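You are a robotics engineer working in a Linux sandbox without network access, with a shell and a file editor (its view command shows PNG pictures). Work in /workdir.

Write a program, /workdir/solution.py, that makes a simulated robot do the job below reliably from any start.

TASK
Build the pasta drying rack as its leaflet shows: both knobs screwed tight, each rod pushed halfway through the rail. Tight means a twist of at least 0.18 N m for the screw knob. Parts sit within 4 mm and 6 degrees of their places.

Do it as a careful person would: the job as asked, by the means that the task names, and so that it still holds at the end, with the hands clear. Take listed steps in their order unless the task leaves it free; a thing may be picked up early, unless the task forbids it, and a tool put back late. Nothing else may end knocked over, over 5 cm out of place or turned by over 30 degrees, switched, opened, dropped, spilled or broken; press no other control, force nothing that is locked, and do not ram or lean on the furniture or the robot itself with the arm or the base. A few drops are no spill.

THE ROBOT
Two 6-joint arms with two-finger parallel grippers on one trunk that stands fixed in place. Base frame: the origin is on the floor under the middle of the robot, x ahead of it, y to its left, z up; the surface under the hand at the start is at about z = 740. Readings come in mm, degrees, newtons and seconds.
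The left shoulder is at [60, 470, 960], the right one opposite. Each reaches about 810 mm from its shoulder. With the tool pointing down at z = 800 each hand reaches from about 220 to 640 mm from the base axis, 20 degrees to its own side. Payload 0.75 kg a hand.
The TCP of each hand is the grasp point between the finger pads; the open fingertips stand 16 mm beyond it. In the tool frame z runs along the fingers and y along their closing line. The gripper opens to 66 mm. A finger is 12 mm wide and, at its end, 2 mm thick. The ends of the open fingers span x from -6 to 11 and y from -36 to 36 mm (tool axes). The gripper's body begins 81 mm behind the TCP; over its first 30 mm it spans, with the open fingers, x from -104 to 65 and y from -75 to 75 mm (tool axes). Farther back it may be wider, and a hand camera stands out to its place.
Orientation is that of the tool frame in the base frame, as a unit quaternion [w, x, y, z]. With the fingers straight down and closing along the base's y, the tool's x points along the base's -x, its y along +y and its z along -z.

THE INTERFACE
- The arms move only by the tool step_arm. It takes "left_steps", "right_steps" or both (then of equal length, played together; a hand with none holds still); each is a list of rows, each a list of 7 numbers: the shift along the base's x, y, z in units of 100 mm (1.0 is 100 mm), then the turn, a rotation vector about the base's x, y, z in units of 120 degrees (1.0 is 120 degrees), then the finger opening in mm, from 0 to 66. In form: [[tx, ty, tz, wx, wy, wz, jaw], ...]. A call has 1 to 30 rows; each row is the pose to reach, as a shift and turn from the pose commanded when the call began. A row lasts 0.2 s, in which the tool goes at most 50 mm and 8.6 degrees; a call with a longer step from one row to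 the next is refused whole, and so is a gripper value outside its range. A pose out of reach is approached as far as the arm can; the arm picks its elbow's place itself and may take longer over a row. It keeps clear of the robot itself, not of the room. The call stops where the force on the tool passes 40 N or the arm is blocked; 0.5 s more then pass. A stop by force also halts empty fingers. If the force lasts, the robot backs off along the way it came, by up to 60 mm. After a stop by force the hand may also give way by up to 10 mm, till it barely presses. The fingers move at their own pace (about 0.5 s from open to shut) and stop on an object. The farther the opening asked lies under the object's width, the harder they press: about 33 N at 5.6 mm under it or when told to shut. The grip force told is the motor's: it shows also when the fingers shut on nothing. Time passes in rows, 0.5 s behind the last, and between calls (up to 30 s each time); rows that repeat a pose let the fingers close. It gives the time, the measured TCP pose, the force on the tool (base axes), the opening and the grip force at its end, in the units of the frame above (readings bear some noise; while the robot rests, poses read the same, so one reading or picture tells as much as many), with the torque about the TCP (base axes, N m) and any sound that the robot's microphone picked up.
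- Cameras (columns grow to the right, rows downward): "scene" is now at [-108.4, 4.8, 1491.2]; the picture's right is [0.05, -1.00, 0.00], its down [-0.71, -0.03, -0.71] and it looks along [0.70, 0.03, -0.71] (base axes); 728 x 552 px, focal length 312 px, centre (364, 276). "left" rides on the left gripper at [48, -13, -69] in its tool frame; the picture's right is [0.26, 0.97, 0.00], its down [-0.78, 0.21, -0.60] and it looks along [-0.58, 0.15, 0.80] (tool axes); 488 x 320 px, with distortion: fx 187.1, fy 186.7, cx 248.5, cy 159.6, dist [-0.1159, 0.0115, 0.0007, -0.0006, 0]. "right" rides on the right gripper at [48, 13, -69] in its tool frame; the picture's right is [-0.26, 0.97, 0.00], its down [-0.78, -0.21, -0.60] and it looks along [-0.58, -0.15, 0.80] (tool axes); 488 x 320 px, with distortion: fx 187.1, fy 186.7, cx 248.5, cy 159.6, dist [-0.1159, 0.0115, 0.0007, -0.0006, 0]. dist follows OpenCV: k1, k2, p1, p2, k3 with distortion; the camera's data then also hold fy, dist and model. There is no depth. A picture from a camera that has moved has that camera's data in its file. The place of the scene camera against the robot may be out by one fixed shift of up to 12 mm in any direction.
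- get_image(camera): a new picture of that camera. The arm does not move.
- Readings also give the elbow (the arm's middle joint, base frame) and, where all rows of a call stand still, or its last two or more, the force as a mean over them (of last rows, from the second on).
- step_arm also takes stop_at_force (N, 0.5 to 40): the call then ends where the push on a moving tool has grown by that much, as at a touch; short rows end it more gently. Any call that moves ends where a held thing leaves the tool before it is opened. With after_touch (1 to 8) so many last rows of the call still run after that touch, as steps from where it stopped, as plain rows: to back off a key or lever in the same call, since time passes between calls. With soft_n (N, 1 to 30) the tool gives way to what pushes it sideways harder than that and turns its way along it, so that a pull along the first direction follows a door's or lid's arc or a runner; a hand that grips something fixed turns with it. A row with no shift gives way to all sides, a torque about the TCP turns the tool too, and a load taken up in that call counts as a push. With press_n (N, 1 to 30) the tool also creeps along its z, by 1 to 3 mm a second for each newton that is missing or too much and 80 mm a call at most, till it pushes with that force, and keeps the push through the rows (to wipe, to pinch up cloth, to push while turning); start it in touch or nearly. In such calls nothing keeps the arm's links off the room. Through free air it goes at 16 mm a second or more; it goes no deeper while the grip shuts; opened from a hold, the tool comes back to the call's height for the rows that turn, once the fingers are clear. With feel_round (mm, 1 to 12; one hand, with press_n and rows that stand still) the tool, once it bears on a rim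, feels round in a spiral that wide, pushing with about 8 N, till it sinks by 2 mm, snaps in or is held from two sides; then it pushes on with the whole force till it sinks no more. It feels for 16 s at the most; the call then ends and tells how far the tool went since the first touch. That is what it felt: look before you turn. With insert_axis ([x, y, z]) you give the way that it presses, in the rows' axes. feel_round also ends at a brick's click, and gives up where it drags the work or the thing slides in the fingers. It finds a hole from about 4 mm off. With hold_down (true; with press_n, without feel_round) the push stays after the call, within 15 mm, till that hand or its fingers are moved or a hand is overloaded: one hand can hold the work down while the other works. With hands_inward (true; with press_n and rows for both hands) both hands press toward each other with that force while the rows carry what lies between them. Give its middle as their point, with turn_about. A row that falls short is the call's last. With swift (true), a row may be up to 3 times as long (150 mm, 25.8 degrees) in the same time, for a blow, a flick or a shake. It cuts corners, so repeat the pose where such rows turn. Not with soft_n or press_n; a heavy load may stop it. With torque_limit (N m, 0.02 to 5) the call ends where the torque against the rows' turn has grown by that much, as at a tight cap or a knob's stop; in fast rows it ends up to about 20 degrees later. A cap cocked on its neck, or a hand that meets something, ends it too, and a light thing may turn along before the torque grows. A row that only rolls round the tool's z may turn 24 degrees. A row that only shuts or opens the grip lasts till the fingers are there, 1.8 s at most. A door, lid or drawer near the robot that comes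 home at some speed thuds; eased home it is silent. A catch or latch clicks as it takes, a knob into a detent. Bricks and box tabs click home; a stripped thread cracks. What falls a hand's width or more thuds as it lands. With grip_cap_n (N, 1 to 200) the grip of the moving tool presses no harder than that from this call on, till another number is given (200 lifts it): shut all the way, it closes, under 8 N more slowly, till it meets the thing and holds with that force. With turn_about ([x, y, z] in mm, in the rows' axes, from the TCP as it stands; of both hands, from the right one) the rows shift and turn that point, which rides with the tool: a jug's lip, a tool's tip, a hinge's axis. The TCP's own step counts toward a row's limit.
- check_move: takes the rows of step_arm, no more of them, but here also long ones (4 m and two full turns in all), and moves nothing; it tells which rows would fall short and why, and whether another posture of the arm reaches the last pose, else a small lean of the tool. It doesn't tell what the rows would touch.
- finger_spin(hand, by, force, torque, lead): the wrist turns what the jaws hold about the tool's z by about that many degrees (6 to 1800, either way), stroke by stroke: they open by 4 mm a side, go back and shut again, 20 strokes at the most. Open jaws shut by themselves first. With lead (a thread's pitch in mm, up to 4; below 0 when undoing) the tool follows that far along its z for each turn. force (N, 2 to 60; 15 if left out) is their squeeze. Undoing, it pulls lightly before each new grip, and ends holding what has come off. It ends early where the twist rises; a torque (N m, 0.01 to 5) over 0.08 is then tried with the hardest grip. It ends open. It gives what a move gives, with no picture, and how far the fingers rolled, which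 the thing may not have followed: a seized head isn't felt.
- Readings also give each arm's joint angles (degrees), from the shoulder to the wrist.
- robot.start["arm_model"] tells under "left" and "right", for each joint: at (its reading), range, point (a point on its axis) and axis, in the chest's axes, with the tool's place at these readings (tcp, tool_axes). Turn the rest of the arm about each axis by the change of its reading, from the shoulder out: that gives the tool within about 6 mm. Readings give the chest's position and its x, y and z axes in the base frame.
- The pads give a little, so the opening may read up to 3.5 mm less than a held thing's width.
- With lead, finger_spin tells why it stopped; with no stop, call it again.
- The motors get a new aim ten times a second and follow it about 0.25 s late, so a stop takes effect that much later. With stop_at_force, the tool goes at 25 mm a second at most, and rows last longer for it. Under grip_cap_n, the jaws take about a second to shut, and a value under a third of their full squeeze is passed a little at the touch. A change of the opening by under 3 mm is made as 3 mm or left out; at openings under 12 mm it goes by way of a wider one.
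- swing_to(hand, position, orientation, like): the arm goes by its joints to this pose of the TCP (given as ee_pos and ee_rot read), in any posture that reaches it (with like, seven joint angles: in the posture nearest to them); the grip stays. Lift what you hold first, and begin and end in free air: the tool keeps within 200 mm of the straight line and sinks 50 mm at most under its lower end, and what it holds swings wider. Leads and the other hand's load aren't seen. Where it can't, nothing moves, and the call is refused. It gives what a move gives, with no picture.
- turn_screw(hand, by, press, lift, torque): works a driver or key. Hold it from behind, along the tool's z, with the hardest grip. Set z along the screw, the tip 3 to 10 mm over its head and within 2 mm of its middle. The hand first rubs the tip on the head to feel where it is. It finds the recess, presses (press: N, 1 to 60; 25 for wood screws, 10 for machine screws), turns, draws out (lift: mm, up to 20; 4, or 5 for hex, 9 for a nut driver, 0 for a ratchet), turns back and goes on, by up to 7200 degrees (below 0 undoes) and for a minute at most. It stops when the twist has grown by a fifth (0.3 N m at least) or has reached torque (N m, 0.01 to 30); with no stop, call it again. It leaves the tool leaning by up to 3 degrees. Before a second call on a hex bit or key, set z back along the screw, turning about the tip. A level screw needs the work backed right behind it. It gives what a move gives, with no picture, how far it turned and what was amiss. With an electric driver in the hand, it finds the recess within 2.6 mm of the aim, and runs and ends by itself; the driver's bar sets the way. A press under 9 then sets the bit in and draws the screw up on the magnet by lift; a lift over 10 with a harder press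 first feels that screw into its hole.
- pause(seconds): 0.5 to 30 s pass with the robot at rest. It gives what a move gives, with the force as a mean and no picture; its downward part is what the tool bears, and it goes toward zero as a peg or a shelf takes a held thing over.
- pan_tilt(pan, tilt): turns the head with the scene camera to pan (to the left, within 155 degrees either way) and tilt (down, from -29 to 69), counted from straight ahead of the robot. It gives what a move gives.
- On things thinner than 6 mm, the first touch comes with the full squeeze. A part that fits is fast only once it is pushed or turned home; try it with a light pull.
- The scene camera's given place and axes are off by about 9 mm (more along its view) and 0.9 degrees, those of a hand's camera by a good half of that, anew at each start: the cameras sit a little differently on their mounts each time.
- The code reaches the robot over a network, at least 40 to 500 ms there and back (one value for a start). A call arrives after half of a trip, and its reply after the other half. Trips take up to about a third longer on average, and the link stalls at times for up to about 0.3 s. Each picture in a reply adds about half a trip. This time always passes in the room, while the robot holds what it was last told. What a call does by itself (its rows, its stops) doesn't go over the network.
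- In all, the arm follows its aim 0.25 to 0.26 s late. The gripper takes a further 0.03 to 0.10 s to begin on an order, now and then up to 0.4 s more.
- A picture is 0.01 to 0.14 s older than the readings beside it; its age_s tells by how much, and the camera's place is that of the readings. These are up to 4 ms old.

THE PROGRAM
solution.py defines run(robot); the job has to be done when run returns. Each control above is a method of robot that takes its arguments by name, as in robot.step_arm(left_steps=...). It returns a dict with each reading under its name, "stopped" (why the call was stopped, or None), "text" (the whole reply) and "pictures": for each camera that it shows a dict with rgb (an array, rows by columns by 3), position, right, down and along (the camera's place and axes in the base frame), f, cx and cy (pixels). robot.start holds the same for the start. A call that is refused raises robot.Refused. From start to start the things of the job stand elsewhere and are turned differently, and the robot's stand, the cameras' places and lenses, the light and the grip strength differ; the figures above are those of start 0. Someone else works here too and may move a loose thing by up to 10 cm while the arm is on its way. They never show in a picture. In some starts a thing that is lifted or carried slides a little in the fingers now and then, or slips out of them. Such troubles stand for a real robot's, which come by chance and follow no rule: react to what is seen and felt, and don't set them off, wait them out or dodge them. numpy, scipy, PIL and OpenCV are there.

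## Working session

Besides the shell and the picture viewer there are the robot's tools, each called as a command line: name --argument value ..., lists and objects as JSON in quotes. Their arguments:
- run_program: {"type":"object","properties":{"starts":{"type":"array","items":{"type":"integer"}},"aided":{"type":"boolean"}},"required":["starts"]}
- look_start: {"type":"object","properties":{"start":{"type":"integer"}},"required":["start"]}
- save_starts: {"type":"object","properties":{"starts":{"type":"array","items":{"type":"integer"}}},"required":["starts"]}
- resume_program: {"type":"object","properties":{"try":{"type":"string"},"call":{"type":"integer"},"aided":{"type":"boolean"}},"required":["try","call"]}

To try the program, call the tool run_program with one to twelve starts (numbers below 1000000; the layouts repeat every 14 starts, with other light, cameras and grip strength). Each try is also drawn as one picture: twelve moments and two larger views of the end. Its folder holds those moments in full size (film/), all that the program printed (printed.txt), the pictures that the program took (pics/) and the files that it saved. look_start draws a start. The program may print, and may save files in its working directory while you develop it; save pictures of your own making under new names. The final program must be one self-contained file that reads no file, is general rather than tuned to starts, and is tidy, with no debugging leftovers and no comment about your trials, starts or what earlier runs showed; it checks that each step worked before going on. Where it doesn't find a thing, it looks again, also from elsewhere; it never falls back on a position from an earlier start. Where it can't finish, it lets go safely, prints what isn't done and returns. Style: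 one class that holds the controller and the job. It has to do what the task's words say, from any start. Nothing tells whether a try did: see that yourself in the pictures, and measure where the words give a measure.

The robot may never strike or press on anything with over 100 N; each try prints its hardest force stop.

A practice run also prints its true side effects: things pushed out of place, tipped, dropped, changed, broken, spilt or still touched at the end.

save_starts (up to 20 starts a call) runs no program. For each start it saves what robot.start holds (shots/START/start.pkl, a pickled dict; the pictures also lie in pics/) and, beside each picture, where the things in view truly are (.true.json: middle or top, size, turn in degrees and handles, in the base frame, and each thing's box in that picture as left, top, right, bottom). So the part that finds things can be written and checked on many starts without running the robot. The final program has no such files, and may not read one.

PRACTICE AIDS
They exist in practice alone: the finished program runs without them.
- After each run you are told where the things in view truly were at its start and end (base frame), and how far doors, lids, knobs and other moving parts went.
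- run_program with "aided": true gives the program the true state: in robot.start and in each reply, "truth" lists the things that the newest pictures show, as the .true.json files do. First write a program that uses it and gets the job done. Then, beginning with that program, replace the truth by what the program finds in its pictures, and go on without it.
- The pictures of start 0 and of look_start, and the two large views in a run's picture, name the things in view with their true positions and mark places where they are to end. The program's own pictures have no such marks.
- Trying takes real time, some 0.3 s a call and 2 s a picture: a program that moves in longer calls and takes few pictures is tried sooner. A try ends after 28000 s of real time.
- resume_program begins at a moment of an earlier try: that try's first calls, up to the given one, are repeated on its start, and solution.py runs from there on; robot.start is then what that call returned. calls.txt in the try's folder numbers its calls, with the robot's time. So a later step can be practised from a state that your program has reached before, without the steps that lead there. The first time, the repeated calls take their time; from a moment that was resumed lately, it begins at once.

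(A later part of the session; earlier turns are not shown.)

View /workdir/runs/023_start111/film.png

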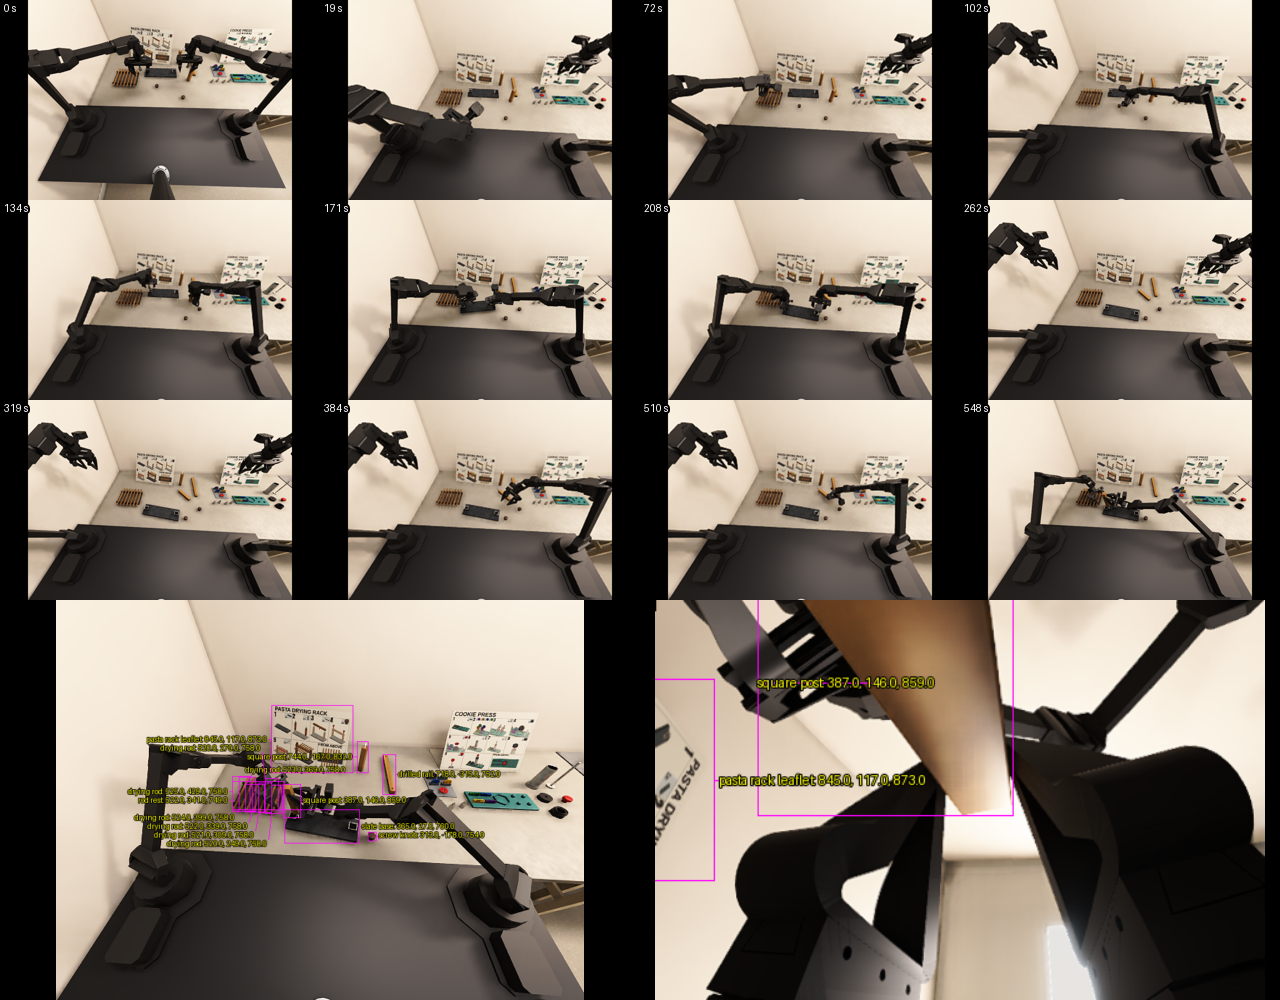

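```bash
cd /workdir; wc -l src/*.py; ls dev runs | head -150
```

```text
  397 src/a_geom.py
  396 src/b_see.py
  224 src/c_move.py
  198 src/d_job.py
   63 src/e_base.py
  202 src/f_hand.py
  255 src/g_build.py
   86 src/z_run.py
 1821 total
dev:
all0.png
all1.png
ba.py
build.py
cal.pkl
cal2.pkl
cand0.pkl
cand1.pkl
carve.pkl
crop.py
e1.py
e10.py
e2.py
e3.py
e4.py
e5.py
e6.py
e7.py
e8.py
e9.py
ed.py
fingers.pkl
fr.py
g0.png
g11.png
g7.png
harness.py
kin.py
lg.sh
lib0.py
lib1.py
m.png
m2.png
m3.png
m33.png
m34.png
m35.png
m40.png
meas.pkl
mont.py
o1
o1.txt
o2
o2.txt
off.py
p.py
p1.py
proto.py
q.py
rep.py
rep_11_8.pkl
rep_8_11.pkl
rep_8_7.pkl
rep_9_0.pkl
rep_9_13.pkl
rep_9_3.pkl
rep_9_5.pkl
resume.py
sil.pkl
sm.sh
src_020
src_022
state0.pkl
state11.pkl
state7.pkl
t1.py
t10.py
t11.py
t12.py
t13.py
t14.py
t15.py
t16.py
t17.py
t18.py
t19.py
t2.py
t20.py
t21.py
t22.py
t23.py
t24.py
t25.py
t26.py
t27.py
t28.py
t29.py
t3.py
t30.py
t31.py
t32.py
t33.py
t34.py
t35.py
t36.py
t37.py
t38.py
t39.py
t4.py
t40.py
t41.py
t42.py
t43.py
t44.py
t45.py
t46.py
t47.py
t48.py
t49.py
t49b.py
t5.py
t50.py
t51.py
t52.py
t6.py
t7.py
t8.py
t9.py
tab.py
tab2.py
v.py
vr.py

runs:
002_start1
003_start0
004_start0
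005_start0
005_start11
005_start7
006_start0
006_start11
006_start2
006_start7
007_start0
007_start3
008_start0
008_start11
008_start3
008_start7
009_start0
009_start13
009_start3
009_start5
010_start0
011_start0
011_start2
011_start5
011_start8
```

```bash
cd /workdir; cat src/a_geom.py
```

```text
"""Builds the pasta drying rack: posts, rail, knobs, then rods.

Lengths are in mm and angles in degrees. A pose is a 4x4 matrix, a twist a shift and a
rotation vector. One Kalman filter holds the arms' and cameras' errors and the pose of every
part; it is fed by fitting the parts' outlines to the edges in the pictures.
"""
from types import SimpleNamespace

import cv2
import numpy as np
from scipy.sparse.csgraph import dijkstra
from scipy.spatial.transform import Rotation

DEG = np.pi / 180
X, Y, Z = AXES = np.eye(3)
TABLE = 740.0
HANDS = ("left", "right")
SIDE = {"left": 1, "right": -1}
OTHER = {"left": "right", "right": "left"}
OPEN, PAD = 66.0, 9 * Z
PLATFORM = (np.array([[1, 0, 0, -110], [0, 1, 0, 0], [0, 0, 1, TABLE], [0, 0, 0, 1]]), np.array([290, 700, 95]))


class Setback(Exception):
    """A step did not work out and has to be tried afresh."""


def cheapest(plans):
    return min(filter(None, plans), key=lambda plan: plan.cost, default=None)


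# ---------------------------------------------------------------- poses

def unit(v):
    return v / np.maximum(np.linalg.norm(v, axis=-1, keepdims=True), 1e-9)


def pose(shift=(0, 0, 0), turn=(0, 0, 0)):
    """Pose(s) from a shift and a rotation vector."""
    shift, turn = np.broadcast_arrays(np.asarray(shift, float), np.asarray(turn, float))
    T = np.zeros(shift.shape[:-1] + (4, 4))
    R = Rotation.from_rotvec(turn.reshape(-1, 3) * DEG).as_matrix()
    T[..., :3, :3] = R.reshape(shift.shape + (3,))
    T[..., :3, 3] = shift
    T[..., 3, 3] = 1
    return T


def about(axis, angle):
    """Turn(s) about one axis."""
    return pose(turn=np.multiply.outer(angle, axis))


def turns(axis, n):
    return about(axis, np.arange(n) * 360 / n)


def twist(T):
    return np.r_[T[:3, 3], Rotation.from_matrix(T[:3, :3]).as_rotvec() / DEG]


def nudge(d):
    return pose(d[..., :3], d[..., 3:])


def inv(T):
    return np.linalg.inv(T)


def carry(T, points):
    """Points (n, 3) moved by pose(s) T."""
    return points @ np.swapaxes(T[..., :3, :3], -1, -2) + T[..., None, :3, 3]


def adjoint(T):
    """Maps a twist in the frame T to the same twist in the outer frame."""
    R = T[:3, :3]
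    return np.block([[R, np.cross(T[:3, 3], R.T).T * DEG], [np.zeros((3, 3)), R]])


def gap(A, B):
    """Distance and angle between two poses."""
    d = twist(inv(A) @ B)
    return np.linalg.norm(d[:3]), np.linalg.norm(d[3:])


# ---------------------------------------------------------------- the arm

SHOULDER = {h: np.array([60.0, 470.0 * SIDE[h], 960.0]) for h in HANDS}
UPPER_ARM, FOREARM, WRIST = np.array([59.55, 0, 300]), 300.0, 199.7
JOINT_RANGE = np.array([[-170, 170], [-95, 67], [18, 165], [-170, 170], [10, 113], [-170, 170]])
HOME = np.array([10.0, -20, 90, 0, 90, 0])
JOINT_AXIS = (2, 1, 1, 0, 1, 0)

# Standard deviations: joint offsets and their give under gravity, what these leave unexplained,
# the noise of a camera's pose, and the error of an outline.
JOINT_ERRORS = [1.2, 1.2, 1.2, 3, 3, 3, 0.01, 0.6, 0.5, 0.4, 0.4, 0.01]
SAG = np.array([0, 1.6, 0.6, 0.2, 0.2, 0])
FRICTION = np.array([0.17, 0.3, 0.15, 0.15, 0.2, 0.3])
LOAD_FRICTION = np.array([0, 0.9, 0.35, 0.1, 0.1, 0])
STIFFNESS = np.array([2.0, 3.0, 3.0, 0.5, 1.0, 0.5])
WOBBLE = [0.4, 0.4, 0.4, 0.1, 0.1, 0.1]
SHOT = [0.15, 0.15, 0.15, 0.06, 0.06, 0.06]
MODEL_ERROR = [0.15, 0.15, 0.15, 0.06, 0.06, 0.06]


def joint_signs(hand):
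    s = -SIDE[hand]
    return np.array([s, 1, 1, s, 1, s])


def links(hand, q):
    """Frames behind each of the six joints, and the tool's, for joint angles q (..., 6)."""
    angles = (q - [0, 0, 90, 0, 0, 0]) * joint_signs(hand)
    offsets = (SHOULDER[hand], 0 * X, UPPER_ARM, 0 * X, FOREARM * X, 0 * X)
    frames, T = [], np.eye(4)
    for j, offset in enumerate(offsets):
        T = T @ pose(offset, np.multiply.outer(angles[..., j], AXES[JOINT_AXIS[j]]))
        frames.append(T)
    return np.stack(frames + [T @ pose(WRIST * X, 90 * Y)], -3)


def tool_pose(hand, q):
    return links(hand, q)[..., 6, :, :]


def joint_twists(hand, F):
    """The twist that a degree of each joint makes, for the frames F."""
    return np.transpose([adjoint(F[j])[:, 3 + JOINT_AXIS[j]] for j in range(6)]) * joint_signs(hand)


def joint_angles(hand, T):
    """Joint angles for tool pose(s) T, elbow up and wrist bent down; NaN out of reach."""
    w = T[..., :3, 3] - WRIST * T[..., :3, 2] - SHOULDER[hand]
    d, a = np.linalg.norm(w, axis=-1), np.linalg.norm(UPPER_ARM)
    crank = np.arctan2(UPPER_ARM[0], UPPER_ARM[2])
    with np.errstate(invalid="ignore"):
        lift = np.arcsin(w[..., 2] / d) + np.arccos((a * a + d * d - FOREARM**2) / (2 * a * d))
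        bend = np.arccos((a * a + FOREARM**2 - d * d) / (2 * a * FOREARM))
    arm = np.stack([np.arctan2(w[..., 1], w[..., 0]), np.pi / 2 - lift - crank,
                    np.pi - bend + crank], -1) / DEG
    known = np.nan_to_num(arm)
    M = inv(about(Z, known[..., 0]) @ about(Y, known[..., 1] + known[..., 2] - 90))
    M = M @ T @ about(Y, -90)
    wrist = np.stack([np.arctan2(M[..., 1, 0], -M[..., 2, 0]),
                      np.arccos(np.clip(M[..., 0, 0], -1, 1)),
                      np.arctan2(M[..., 0, 1], M[..., 0, 2])], -1) / DEG
    return np.concatenate([arm, wrist], -1) * joint_signs(hand)


def loads(hand, q):
    """Gravity's torque on each joint, in parts of its largest."""
    F = links(hand, q)
    masses = [(1, UPPER_ARM * 0.7, 0.8), (2, 150 * X, 0.7), (6, -110 * Z, 1.0)]
    torque = np.zeros(np.shape(q))
    for link, centre, kg in masses:
        at = carry(F[..., link, :, :], centre[None])[..., 0, :]
        for j in range(min(link, 5) + 1):
            lever = np.cross(at - F[..., j, :3, 3], -Z)
            torque[..., j] += kg * (lever * F[..., j, :3, JOINT_AXIS[j]]).sum(-1)
    return torque * joint_signs(hand) / [1, 1100, 500, 90, 90, 90]


def chain(a, b, ra, rb, n):
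    """A row of balls (x, y, z, radius)."""
    return np.linspace([*a, ra], [*b, rb], n)


def hand_balls(hand, opening):
    """Balls that cover the gripper, in the tool frame."""
    finger = np.vstack([chain((2.5 + 2.5 * s, 2, 13), (2.5 + 17 * s, 16, -53), 4.5, 12.5, 11) for s in (-1, 1)]
                       + [chain((-8, 19, -65), (8, 19, -65), 14.5, 14.5, 2)])
    finger[:, 1] += opening / 2
    body = [(-80, 0, -103, 28), (-48, 0, -112, 26), (-5, 50, -100, 30), (-5, -50, -100, 30),
            (0, 0, -110, 36), (0, 0, -150, 38), (0, 0, -195, 40), (48, -13 * SIDE[hand], -92, 20)]
    return np.vstack([finger, finger * [1, -1, 1, 1], body])


# ---------------------------------------------------------------- the parts

WOOD, SLATE, BROWN, STEEL, HOLE, BARE = range(6)
SOCKET_X, SOCKET_FLOOR, COLLAR_TOP = 130.0, 18.0, 40.0
POST_HEIGHT, STUD_TOP = 150.0, 185.0
RAIL_HEIGHT, HOLE_PITCH = 24.0, 32.0
KNOB_SEAT, THREAD, STROKE, TIGHT = POST_HEIGHT + RAIL_HEIGHT, 6.0, 300.0, 0.27
ROD_HALF, LIGHT_GRIP = 110.0, 5.0
BENCH, BENCH_SKEW, TRAIL = 360 + 25j, -10.0, 140.0
PATIENCE = 3000.0


def outline(centre, tangent, face1, face2, radius, material, flat=False):
    """Rows that describe points on a rounded edge between two faces, or on a flat marking."""
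    columns = np.broadcast_arrays(centre, tangent, face1, face2, np.array([radius, material, flat]))
    return np.hstack(columns).astype(float)


def box_outline(centre, half, radius, material):
    rows = []
    for a in range(3):
        length = half[a] - radius - 1.5
        along = np.linspace(-length, length, int(np.clip(length / 1.5, 7, 40)))[:, None] * AXES[a]
        for s, t in ((1, 1), (1, -1), (-1, 1), (-1, -1)):
            n1, n2 = s * AXES[a - 1], t * AXES[a - 2]
            corner = centre + (n1 + n2) * (np.array(half) - radius)
            rows.append(outline(corner + along, AXES[a], n1, n2, radius, material))
    return np.vstack(rows)


def circle(axis, n):
    """Radial and tangent directions round an axis."""
    radial = turns(axis, n)[:, :3, :3] @ np.roll(axis, 1)
    return radial, np.cross(axis, radial)


def cylinder_outline(axis, low, high, radius, rounding, material, n):
    along = np.linspace(low + rounding + 1, high - rounding - 1, int(np.clip((high - low) / 3, 3, 40)))
    rows = [outline(along[:, None] * axis, axis, 0 * X, 0 * X, radius, material)]
    radial, tangent = circle(axis, n)
    for end, s in ((low, -1), (high, 1)):
        rim = (end - s * rounding) * axis + (radius - rounding) * radial
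        rows.append(outline(rim, tangent, s * axis, radial, rounding, material))
    return np.vstack(rows)


def hole_outline(centre, normal, radius, n):
    radial, tangent = circle(normal, n)
    return outline(centre + radius * radial, tangent, normal, -radial, 0, HOLE, True)


def collar_outline(x):
    along = np.linspace(-13, 13, 9)[:, None]
    return np.vstack([outline([x, 0, 39.8] + 17.6 * n + along * np.cross(Z, n), np.cross(Z, n),
                              Z, n, 0, STEEL, True) for n in (X, Y, -X, -Y)])


def lattice(xs, ys, zs):
    return np.stack(np.meshgrid(xs, ys, zs), -1).reshape(-1, 3).astype(float)


def hold(width, opening, frames, point, tilts, pad=PAD):
    """Tool poses that pinch at a point of each frame, closing along its y, tilted from its -z."""
    tools = pose(point) @ about(Y, 180.0 - np.array(tilts)) @ pose(-pad)
    return SimpleNamespace(width=width, opening=opening, grips=(frames[:, None] @ tools).reshape(-1, 4, 4))


# For each kind of part: how many there are, boxes that hold it, balls that cover it, points inside
# it, the ways it can lie on the table (the first is the usual one), the ways it is put down, the
# ways to hold it, and its outline.
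SHAPES = {
    "base": SimpleNamespace(
        count=1, material=SLATE, inset=1,
        boxes=[((0, 0, 10), (155, 55, 8))] + [((s * SOCKET_X, 0, 29), (17.8, 17.8, 11)) for s in (-1, 1)],
        balls=np.zeros((0, 4)),
        inside=lattice(np.linspace(-149, 149, 9), (-49, -32, 32, 49), [9]),
        lies=[pose()],
        holds=[hold(35, 56, turns(Z, 4), 33 * Z, range(0, 71, 10))],
        outline=np.vstack([box_outline(10 * Z, (155, 55, 8), 2.5, SLATE),
                           collar_outline(SOCKET_X), collar_outline(-SOCKET_X)])),
    "rod": SimpleNamespace(
        count=7, material=WOOD, inset=2.5,
        boxes=[((0, 0, 0), (ROD_HALF, 6, 6))],
        balls=chain(-104 * X, 104 * X, 7, 7, 17),
        inside=lattice(np.linspace(-107, 107, 15), (-1.5, 1.5), [1]),
        lies=[pose(18 * Z), pose(6 * Z), pose(22 * Z)],
        stands=[pose(6 * Z)], axis=0 * X,
        holds=[hold(12, 22, turns(Z, 2)[k:k + 1], (-45, 0, -2), range(5, 36, 5)) for k in (0, 1)]
        + [hold(12, 22, turns(Z, 2), (0, 0, -2), range(-45, 46, 15))],
        outline=cylinder_outline(X, -ROD_HALF, ROD_HALF, 6, 1.5, WOOD, 16)),
    "rail": SimpleNamespace(
        count=1, material=WOOD, inset=1,
        boxes=[((0, 0, 0), (148, 13, 12))],
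        balls=chain(-137 * X, 137 * X, 16, 16, 15),
        inside=lattice(np.linspace(-143, 143, 9), (-7, 7), (-5, 7)),
        lies=[pose(12 * Z), pose(13 * Z, 90 * X)],
        stands=[pose(12 * Z)], axis=0 * X,
        holds=[hold(25, 46, np.concatenate(turns(X, 4)[:, None] @ turns(Z, 2)), (-15, 0, 2), range(-30, 51, 10))],
        outline=np.vstack([box_outline(0 * Z, (148, 13, 12), 0.3, WOOD)]
                          + [hole_outline(s * SOCKET_X * X + 12 * n, n, 3.5, 8) for s in (-1, 1) for n in (Z, -Z)]
                          + [hole_outline(k * HOLE_PITCH * X + 12 * n, n, 6.2, 12) for k in range(-3, 4) for n in (Y, -Y)])),
    "post": SimpleNamespace(
        count=2, material=WOOD, inset=1,
        boxes=[((0, 0, 75), (13, 13, 75)), ((0, 0, 167.5), (3, 3, 17.5))],
        balls=chain(14 * Z, 172 * Z, 17, 16, 9),
        inside=lattice((-7, 7), (-7, 7), np.linspace(6, 144, 8)),
        lies=[pose(), pose((-75, 0, 13), 90 * Y)],
        stands=[pose()], axis=0 * X,
        holds=[hold(26, 50, turns(Z, 4), 126 * Z, range(-30, 61, 10)),
               hold(6, 36, turns(Z, 36), 170 * Z, range(30, 76, 5))],
        outline=box_outline(75 * Z, (13, 13, 75), 1.2, WOOD)),
    "knob": SimpleNamespace(
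        count=2, material=BROWN, inset=4.5,
        boxes=[((0, 0, 22), (16, 16, 6)), ((0, 0, 8), (10, 10, 8))],
        balls=np.array([[0, 0, 16, 18.0]]),
        inside=np.vstack([12 * circle(Z, 12)[0] + 22 * Z, 5 * circle(Z, 6)[0] + 10 * Z, [25 * Z]]),
        lies=[pose(), pose(28 * Z, 180 * X), pose((-15, 0, 9.5), 70 * Y)],
        stands=[pose(), pose((-15, 0, 9.5), 70 * Y)], axis=Z,
        holds=[hold(32, 52, turns(Z, 24), 22 * Z, tilts, 4 * Z) for tilts in (range(0, 61, 15), range(120, 151, 15))],
        outline=np.vstack([cylinder_outline(Z, 16, 28, 15.4, 2.5, BROWN, 36),
                           cylinder_outline(Z, 0, 17, 10, 1.3, BROWN, 24)])),
}


# ---------------------------------------------------------------- pictures

def camera_pose(picture):
    R = np.transpose([picture["right"], picture["down"], picture["along"]])
    return pose(picture["position"], Rotation.from_matrix(R).as_rotvec() / DEG)


def lens_of(picture, carrier, noise):
    """A camera's data, with its pose on the frame that carries it and how much its edges scatter."""
    return SimpleNamespace(focal=np.array([picture["f"], picture.get("fy", picture["f"])]),
                           centre=np.array([picture["cx"], picture["cy"]]) - 0.5,
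                           dist=picture.get("dist", np.zeros(5)), size=np.array(picture["rgb"].shape[1::-1]),
                           mount=inv(carrier) @ camera_pose(picture), noise=noise)


def project(lens, points):
    """Pixels of points in the camera's frame."""
    xy = points[..., :2] / np.maximum(points[..., 2:], 1.0)
    r2 = np.minimum((xy**2).sum(-1, keepdims=True), 9)
    k1, k2, p1, p2, k3 = lens.dist
    p = np.array([p2, p1])
    xy = xy * (1 + r2 * (k1 + r2 * (k2 + r2 * k3)) + 2 * (xy @ p)[..., None]) + r2 * p
    return xy * lens.focal + lens.centre


def in_picture(lens, points, border=4):
    uv = project(lens, points)
    inside = ((uv > border) & (uv < lens.size - 1 - border)).all(-1)
    return inside & (points[..., 2] > 15) & (points[..., 2] > 0.4 * np.linalg.norm(points, axis=-1))


def looks_like(material, colour):
    """Whether white-balanced colours can belong to a material."""
    r, g, b = np.moveaxis(colour, -1, 0)
    light = (r + g + b) / 3
    yellow, red = (g - b) / (3 * light + 0.1), (r - g) / (3 * light + 0.1)
    if material == WOOD:
        return (yellow > 0.11 - 0.075 * light) & (red > 0.035) & (r > 0.15)
    if material == BROWN:
        return (red > 0.03) & (red < yellow + 0.1) & (yellow < 0.12 - 0.09 * light) & (light < 0.75)
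    if material == BARE:
        return (np.abs(red) < 0.025) & (np.abs(yellow) < 0.035) & (light > 0.6)
    return (np.abs(red + 0.01) < 0.06) & (np.abs(yellow) < 0.08) & (light < 0.5)


def sample(image, uv):
    return cv2.remap(image, uv.astype(np.float32), None, cv2.INTER_CUBIC, borderMode=cv2.BORDER_REPLICATE)


def edge_candidates(image, uv, normal, material, reach):
    """Up to four edges of the right kind along each outward normal, in pixels from uv."""
    s = np.arange(-reach - 3, reach + 3.01, 0.5)
    line = uv[:, None] + s[:, None] * normal[:, None]
    profile = sum(sample(image, line + k * normal[:, None, ::-1] * [-1, 1]) for k in (-1, 0, 1)) / 3
    step, inner, outer = profile[:, 6:-2] - profile[:, 2:-6], profile[:, :-8], profile[:, 8:]
    rise, strength = step.mean(-1), np.linalg.norm(step, axis=-1)
    wood_in, wood_out = looks_like(WOOD, inner), looks_like(WOOD, outer) & (outer[..., 0] > 0.5 * inner[..., 0])
    warm_in, warm_out = ((c[..., 0] - c[..., 2]) / (c.sum(-1) + 0.1) for c in (inner, outer))
    fits = np.choose(material[:, None], [
        (wood_in | (warm_in > 0.06) & (warm_out < 0.035)) & ~wood_out,
        looks_like(SLATE, inner) & ~wood_out & (rise > 0.12),
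        ((warm_in > 0.03) | (inner.mean(-1) < 0.15)) & (rise > 0.05 + 0.15 * inner.mean(-1)),
        ~wood_in & looks_like(SLATE, outer) & (rise < -0.08),
        wood_in & (rise < -0.25 * inner.mean(-1))])
    a, b, c = strength[:, :-2], strength[:, 1:-1], strength[:, 2:]
    peak = (b > a) & (b >= c) & (b > 0.1) & fits[:, 1:-1]
    found = np.where(peak, s[5:-5] + 0.25 * (a - c) / np.minimum(a - 2 * b + c, -1e-6), 1e3)
    nearest = np.argsort(np.abs(found), axis=1)[:, :4]
    return np.take_along_axis(found, nearest, 1), np.take_along_axis(np.sign(rise[:, 1:-1]), nearest, 1)


def rays(lens):
    """Directions, in the camera's frame, of every second pixel."""
    uv = lattice(*(np.arange(0, n, 2) + 0.5 for n in lens.size), [0])[:, :2]
    xy = (uv - lens.centre) / lens.focal
    for _ in range(25):
        xy += (uv - project(lens, np.c_[xy, np.ones(len(xy))] * 10)) / lens.focal
    return unit(np.c_[xy, np.ones(len(xy))])


def hidden(points, eye, boxes, balls):
    """Which lines of sight from points (..., 3) to the eye meet a box or a ball."""
    ray = eye - points
    length = np.linalg.norm(ray, axis=-1, keepdims=True)
    ray = ray / length
    along = ray @ balls[:, :3].T - (ray * points).sum(-1, keepdims=True)
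    away = (balls[:, :3]**2).sum(-1) - 2 * points @ balls[:, :3].T + (points**2).sum(-1, keepdims=True)
    along_ray = np.clip(along, 0, length - 12)
    blocked = (away - along_ray * (2 * along - along_ray) < balls[:, 3]**2).any(-1)
    for T, half in boxes:
        start, d = (points - T[:3, 3]) @ T[:3, :3], ray @ T[:3, :3] + 1e-9
        enter = ((-np.sign(d) * half - start) / d).max(-1)
        leave = ((np.sign(d) * half - start) / d).min(-1)
        blocked |= (leave > np.maximum(enter, 0.5)) & (enter < length[..., 0])
    return blocked
```

```bash
cd /workdir; cat src/c_move.py
```

```text
    # ------------------------------------------------------------ moving

    def reach(self, hand, T):
        """The readings at which the tool truly has the pose(s) T; NaN where it can't."""
        stand = self.nodes[hand + " stand"].T @ pose(-SHOULDER[hand])
        true = joint_angles(hand, inv(stand) @ T @ inv(self.nodes[hand].T))
        q = 2 * true - self.true_angles(hand, np.nan_to_num(true))
        within = ((q > JOINT_RANGE[:, 0]) & (q < JOINT_RANGE[:, 1])).all(-1, keepdims=True)
        return np.where(within, q, np.nan)

    def load(self, hand):
        """Balls that cover what a hand holds, in its tool frame."""
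        for name in self.parts():
            node = self.nodes[name]
            if node.parent == hand:
                balls = SHAPES[node.kind].balls
                return np.c_[carry(node.T, balls[:, :3]), balls[:, 3]]
        return None

    def arm(self, hand, q=None):
        return self.balls(hand, q, load=self.load(hand)).reshape(-1, 4)

    def obstacles(self, hand, ignore=()):
        names = [n for n in self.parts() if n not in ignore and not (hand and self.nodes[n].parent == hand)]
        return self.boxes(names) + [box for n, box in self.fixtures.items() if n not in ignore]

    def clearance(self, hand, q, boxes, other=None, opening=None, load=None):
        """The free space round an arm at joint angles q. Its body also stays above low clutter."""
        balls = self.balls(hand, q, opening, load)[..., 5:, :]
        centres, radii = balls[..., :3], balls[..., 3]
        free = centres[..., 2] - TABLE - np.where(radii >= 20, 30, -8)
        for T, half in boxes:
            outside = np.abs((centres - T[:3, 3]) @ T[:3, :3]) - half
            free = np.minimum(free, np.linalg.norm(np.maximum(outside, 0), axis=-1))
        if other is not None:
            squared = (centres**2).sum(-1)[..., None] - 2 * centres @ other[:, :3].T + (other[:, :3]**2).sum(-1)
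            free = np.minimum(free, (np.sqrt(np.abs(squared)) - other[:, 3]).min(-1) - 12)
        return (free - radii).min(-1)

    def strain(self, hand, poses, opening, ignore=()):
        """How awkward each of these tool poses is; infinite out of reach or without room."""
        q = self.reach(hand, poses)
        cost, ok = np.full(poses.shape[:-2], np.inf), ~np.isnan(q[..., 0])
        q = q[ok]
        if len(q):
            boxes = self.obstacles(hand, ignore)
            free = np.concatenate([self.clearance(hand, some, boxes, None, opening)
                                   for some in np.array_split(q, len(q) // 500 + 1)])
            limit = np.minimum(q - JOINT_RANGE[:, 0], JOINT_RANGE[:, 1] - q)
            cost[ok] = np.where(free < -1, np.inf, (np.maximum(1 - limit / [20, 10, 35, 20, 25, 20], 0)**2).sum(1) * 4
                                + (q[:, 3] / 90)**2 + np.maximum(1 - free / 6, 0))
        return cost

    @staticmethod
    def effort(dq):
        """Roughly the seconds that a change of the joint angles takes."""
        return np.linalg.norm(dq * [1, 1, 0.8, 0.9, 0.9, 0.9], axis=-1) / 35

    def route(self, hand, goal, margin=21):
        """A path of joint angles to the goal that keeps clear of everything, or None."""
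        ends = np.array([self.q[hand], goal])
        scene = (self.obstacles(hand), self.arm(OTHER[hand]), self.jaw[hand] or None, self.load(hand))
        at_ends = self.clearance(hand, ends, *scene) - 4

        def free(q):
            need = (at_ends + 25 * self.effort(q[:, None] - ends)).min(1)
            return self.clearance(hand, q, *scene) >= np.minimum(need, margin)

        def leg(a, b):
            return np.linspace(stops[a], stops[b], int(self.effort(stops[b] - stops[a]) / 0.07) + 2)[1:]

        size, lift = self.rng.uniform(0.25, 1.3, (250, 1))**2, self.rng.uniform(0, 1.3, (250, 6)) * [0, -35, -12, 0, 0, 0]
        stops = ends[0] + self.rng.uniform(-0.3, 1.3, (250, 1)).clip(0, 1) * (goal - ends[0])
        stops = np.clip(stops + size * (lift + self.rng.normal(size=(250, 6)) * [16, 10, 16, 14, 18, 25]), *JOINT_RANGE.T)
        stops = np.vstack([ends, stops[free(stops)]])
        effort = self.effort(stops[:, None] - stops)
        cost, cleared = effort + 0.1, set()
        for _ in range(400):
            before, legs, b = dijkstra(cost, indices=0, return_predecessors=True)[1], [], 1
            while before[b] >= 0:
                legs, b = [(before[b], b)] + legs, before[b]
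            for a, b in set(legs) - cleared:
                if free(leg(a, b)[::4]).all() and free(leg(a, b)).all():
                    cleared.add((a, b))
                else:
                    # Legs that are much like a blocked one are tried later.
                    cost += 0.4 * np.exp(-np.add.outer(effort[a], effort[b]))
                    cost[a, b] = np.inf
            if legs and cleared.issuperset(legs):
                return np.vstack([leg(a, b) for a, b in legs])
        return self.route(hand, goal, 8) if margin > 8 else None

    def lag(self, hand, q, heading):
        """How far the soft joints rest from their aim, having last moved in these directions."""
        load = loads(hand, q)
        return (SAG * load - (2 * heading - 1) * (FRICTION + LOAD_FRICTION * np.abs(load))
                + self.trim[hand][heading, np.arange(6)])

    def send(self, hand, poses, **options):
        """Plays commanded poses as rows; tells whether they all ran."""
        while len(poses):
            start = self.aim[hand]
            turns = Rotation.from_matrix(poses[:30, :3, :3] @ start[:3, :3].T).as_rotvec() / DEG
            n = np.r_[np.linalg.norm(turns, axis=1) > 160, True].argmax()
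            rows = np.c_[(poses[:n, :3, 3] - start[:3, 3]) / 100, turns[:n] / 120, np.full(n, self.jaw[hand])]
            self.read(self.robot.step_arm(**{hand + "_steps": rows.tolist()}, **options))
            self.aim[hand], poses = poses[n - 1], poses[n:]
            if self.reply["stopped"]:
                self.regain(hand)
                return False
        return True

    def regain(self, hand):
        """Makes the commanded pose known again after the robot has changed it by itself."""
        self.swing(hand, self.q[hand] - self.lag(hand, self.q[hand], self.heading[hand]))

    def drive(self, hand, path, pace=44.0, push=None):
        """Follows joint angles at a pace (mm a row), aiming ahead of the joints' friction.

        A move in touch with something is given a push: the force that the tool is to exert.
        """
        heading, passed, aims = self.heading[hand], self.q[hand], []
        for q in path:
            turned = np.abs(q - passed) > [0.06, 0.12, 0.15, 0.2, 0.2, 0.2]
            heading, passed = np.where(turned, q > passed, heading), np.where(turned, q, passed)
            aims.append(q - self.lag(hand, q, heading))
            if push is not None:
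                F = links(hand, q)
                torque = np.r_[push, DEG * np.cross(F[6, :3, 3], push)] @ joint_twists(hand, F)
                aims[-1] += torque / DEG / 1000 / STIFFNESS
        self.heading[hand] = heading
        aims, wanted = tool_pose(hand, np.array(aims)), tool_pose(hand, np.vstack([self.q[hand], path]))
        rows, last, mark = [], self.aim[hand], 0
        for k, aim in enumerate(aims):
            if k + 1 < len(aims):
                distance, angle = gap(last, aims[k + 1])
                if distance < 46 and angle < 8 and gap(wanted[mark], wanted[k + 2])[0] < pace:
                    continue
            d = twist(inv(last) @ aim)
            n = int(max(np.linalg.norm(d[:3]) / 46, np.linalg.norm(d[3:]) / 8)) + 1
            rows += list(last @ nudge(np.outer(np.arange(1, n + 1) / n, d)))
            last, mark = aim, k + 1
        if not self.send(hand, np.array(rows + [last])):
            return False
        if push is None:
            self.trim[hand][heading, np.arange(6)] += 0.4 * np.clip(self.q[hand] - path[-1], -1, 1)
        return True

    def travel(self, hand, goal):
        """Goes to joint angles by a free path, sending the other arm home if it is in the way."""
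        if np.isnan(goal[0]):
            raise Setback(f"the {hand} arm does not reach")
        crowded = self.clearance(hand, goal, [], self.arm(OTHER[hand]) + [0, 0, 0, 50]) < self.clearance(hand, goal, []).clip(None, 0)
        path = None if crowded else self.route(hand, goal)
        if path is None:
            self.go_home(OTHER[hand])
            path = self.route(hand, goal)
        if path is None or not self.drive(hand, path):
            raise Setback(f"the {hand} arm found no free way")

    def go_home(self, hand):
        if np.abs(self.q[hand] - HOME).max() < 4:
            return
        path = self.route(hand, HOME)
        if path is None or not self.drive(hand, path):
            raise Setback(f"the {hand} arm found no free way home")

    def glide(self, hand, goal, pace=10.0, push=None):
        """Moves the tool in a straight line to a true pose."""
        start = self.where(hand)
        d = twist(inv(start) @ goal)
        n = int(max(np.linalg.norm(d[:3]) / min(pace, 10), np.linalg.norm(d[3:]) / 2)) + 1
        path = self.reach(hand, start @ nudge(np.outer(np.arange(1, n + 1) / n, d)))
        path = path[~np.isnan(path[:, 0])]
        return len(path) > 0 and self.drive(hand, path, pace, push)

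    def settle(self, hand, goal, within=(1.0, 1.0, 2.0), tries=4):
        """Corrects the tool's pose till it is so near the goal along the base's axes."""
        for _ in range(tries):
            T = self.where(hand)
            if (np.abs(goal[:3, 3] - T[:3, 3]) < within).all() and gap(T, goal)[1] < 0.8:
                return
            self.glide(hand, goal)

    def set_jaw(self, hand, opening, force=200):
        self.jaw[hand] = opening
        self.send(hand, np.array([self.aim[hand]]), grip_cap_n=force)

    def roll(self, hand, angle, step=23.5, **options):
        """Rolls the tool about its z, by any angle; returns the twist that it then exerts."""
        n, axis = int(np.ceil(abs(angle) / step)), self.aim[hand][:3, 2]
        rows = np.c_[np.zeros((n, 3)), np.outer(np.arange(1, n + 1) / n, angle * axis / 120), np.full(n, self.jaw[hand])]
        self.read(self.robot.step_arm(**{hand + "_steps": rows.tolist()}, **options))
        self.aim[hand] = self.aim[hand] @ about(Z, angle)
        self.heading[hand][5] = angle * joint_signs(hand)[5] > 0
        return -axis @ self.reply[hand + "_wrist_torque"]

    def viewpoints(self, hand, points, distance, elevation, margin, claimed=None):
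        """Views of points from random free postures; each one tells which of the points it shows."""
        n, mount = 8000, self.nodes[hand + " camera"].T
        centres = (self.rng.choice(points, n) + points.mean(0)) / 2
        R = (about(Z, self.rng.uniform(-180, 180, n)) @ about(Y, 90 + self.rng.uniform(*elevation, n))
             @ about(Z, self.rng.uniform(-180, 180, n)))
        sight = about(Y, -self.rng.uniform(8, 28, n))[:, :3, 2] * self.rng.uniform(*distance, (n, 1))
        q = self.reach(hand, pose(centres) @ R @ pose(-sight - mount[:3, 3]))
        q = q[~np.isnan(q[:, 0])][:1000]
        q = q[self.clearance(hand, q, self.obstacles(hand), self.arm(OTHER[hand], claimed), OPEN) > margin][:150]
        boxes, other = self.boxes(self.parts()), self.balls(OTHER[hand])
        views = [SimpleNamespace(q=angles, effort=self.effort(angles - self.q[hand]), lens=self.lens[hand], T=T,
                                 balls=np.vstack([balls, other]))
                 for angles, T, balls in zip(q, self.true_links(hand, q)[:, 6] @ mount, self.balls(hand, q, OPEN))]
        for view in views:
            view.shows = in_picture(view.lens, carry(inv(view.T), points), 20) & ~hidden(points, view.T[:3, 3], boxes, view.balls)
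        return views

    def visit(self, hand, views, worth):
        """Goes to the best of these views that there is a way to, and returns it."""
        self.jaw[hand] = OPEN
        for view in sorted(views, key=worth, reverse=True)[:3]:
            path = self.route(hand, view.q)
            if path is not None and self.drive(hand, path):
                return view
        return None
```

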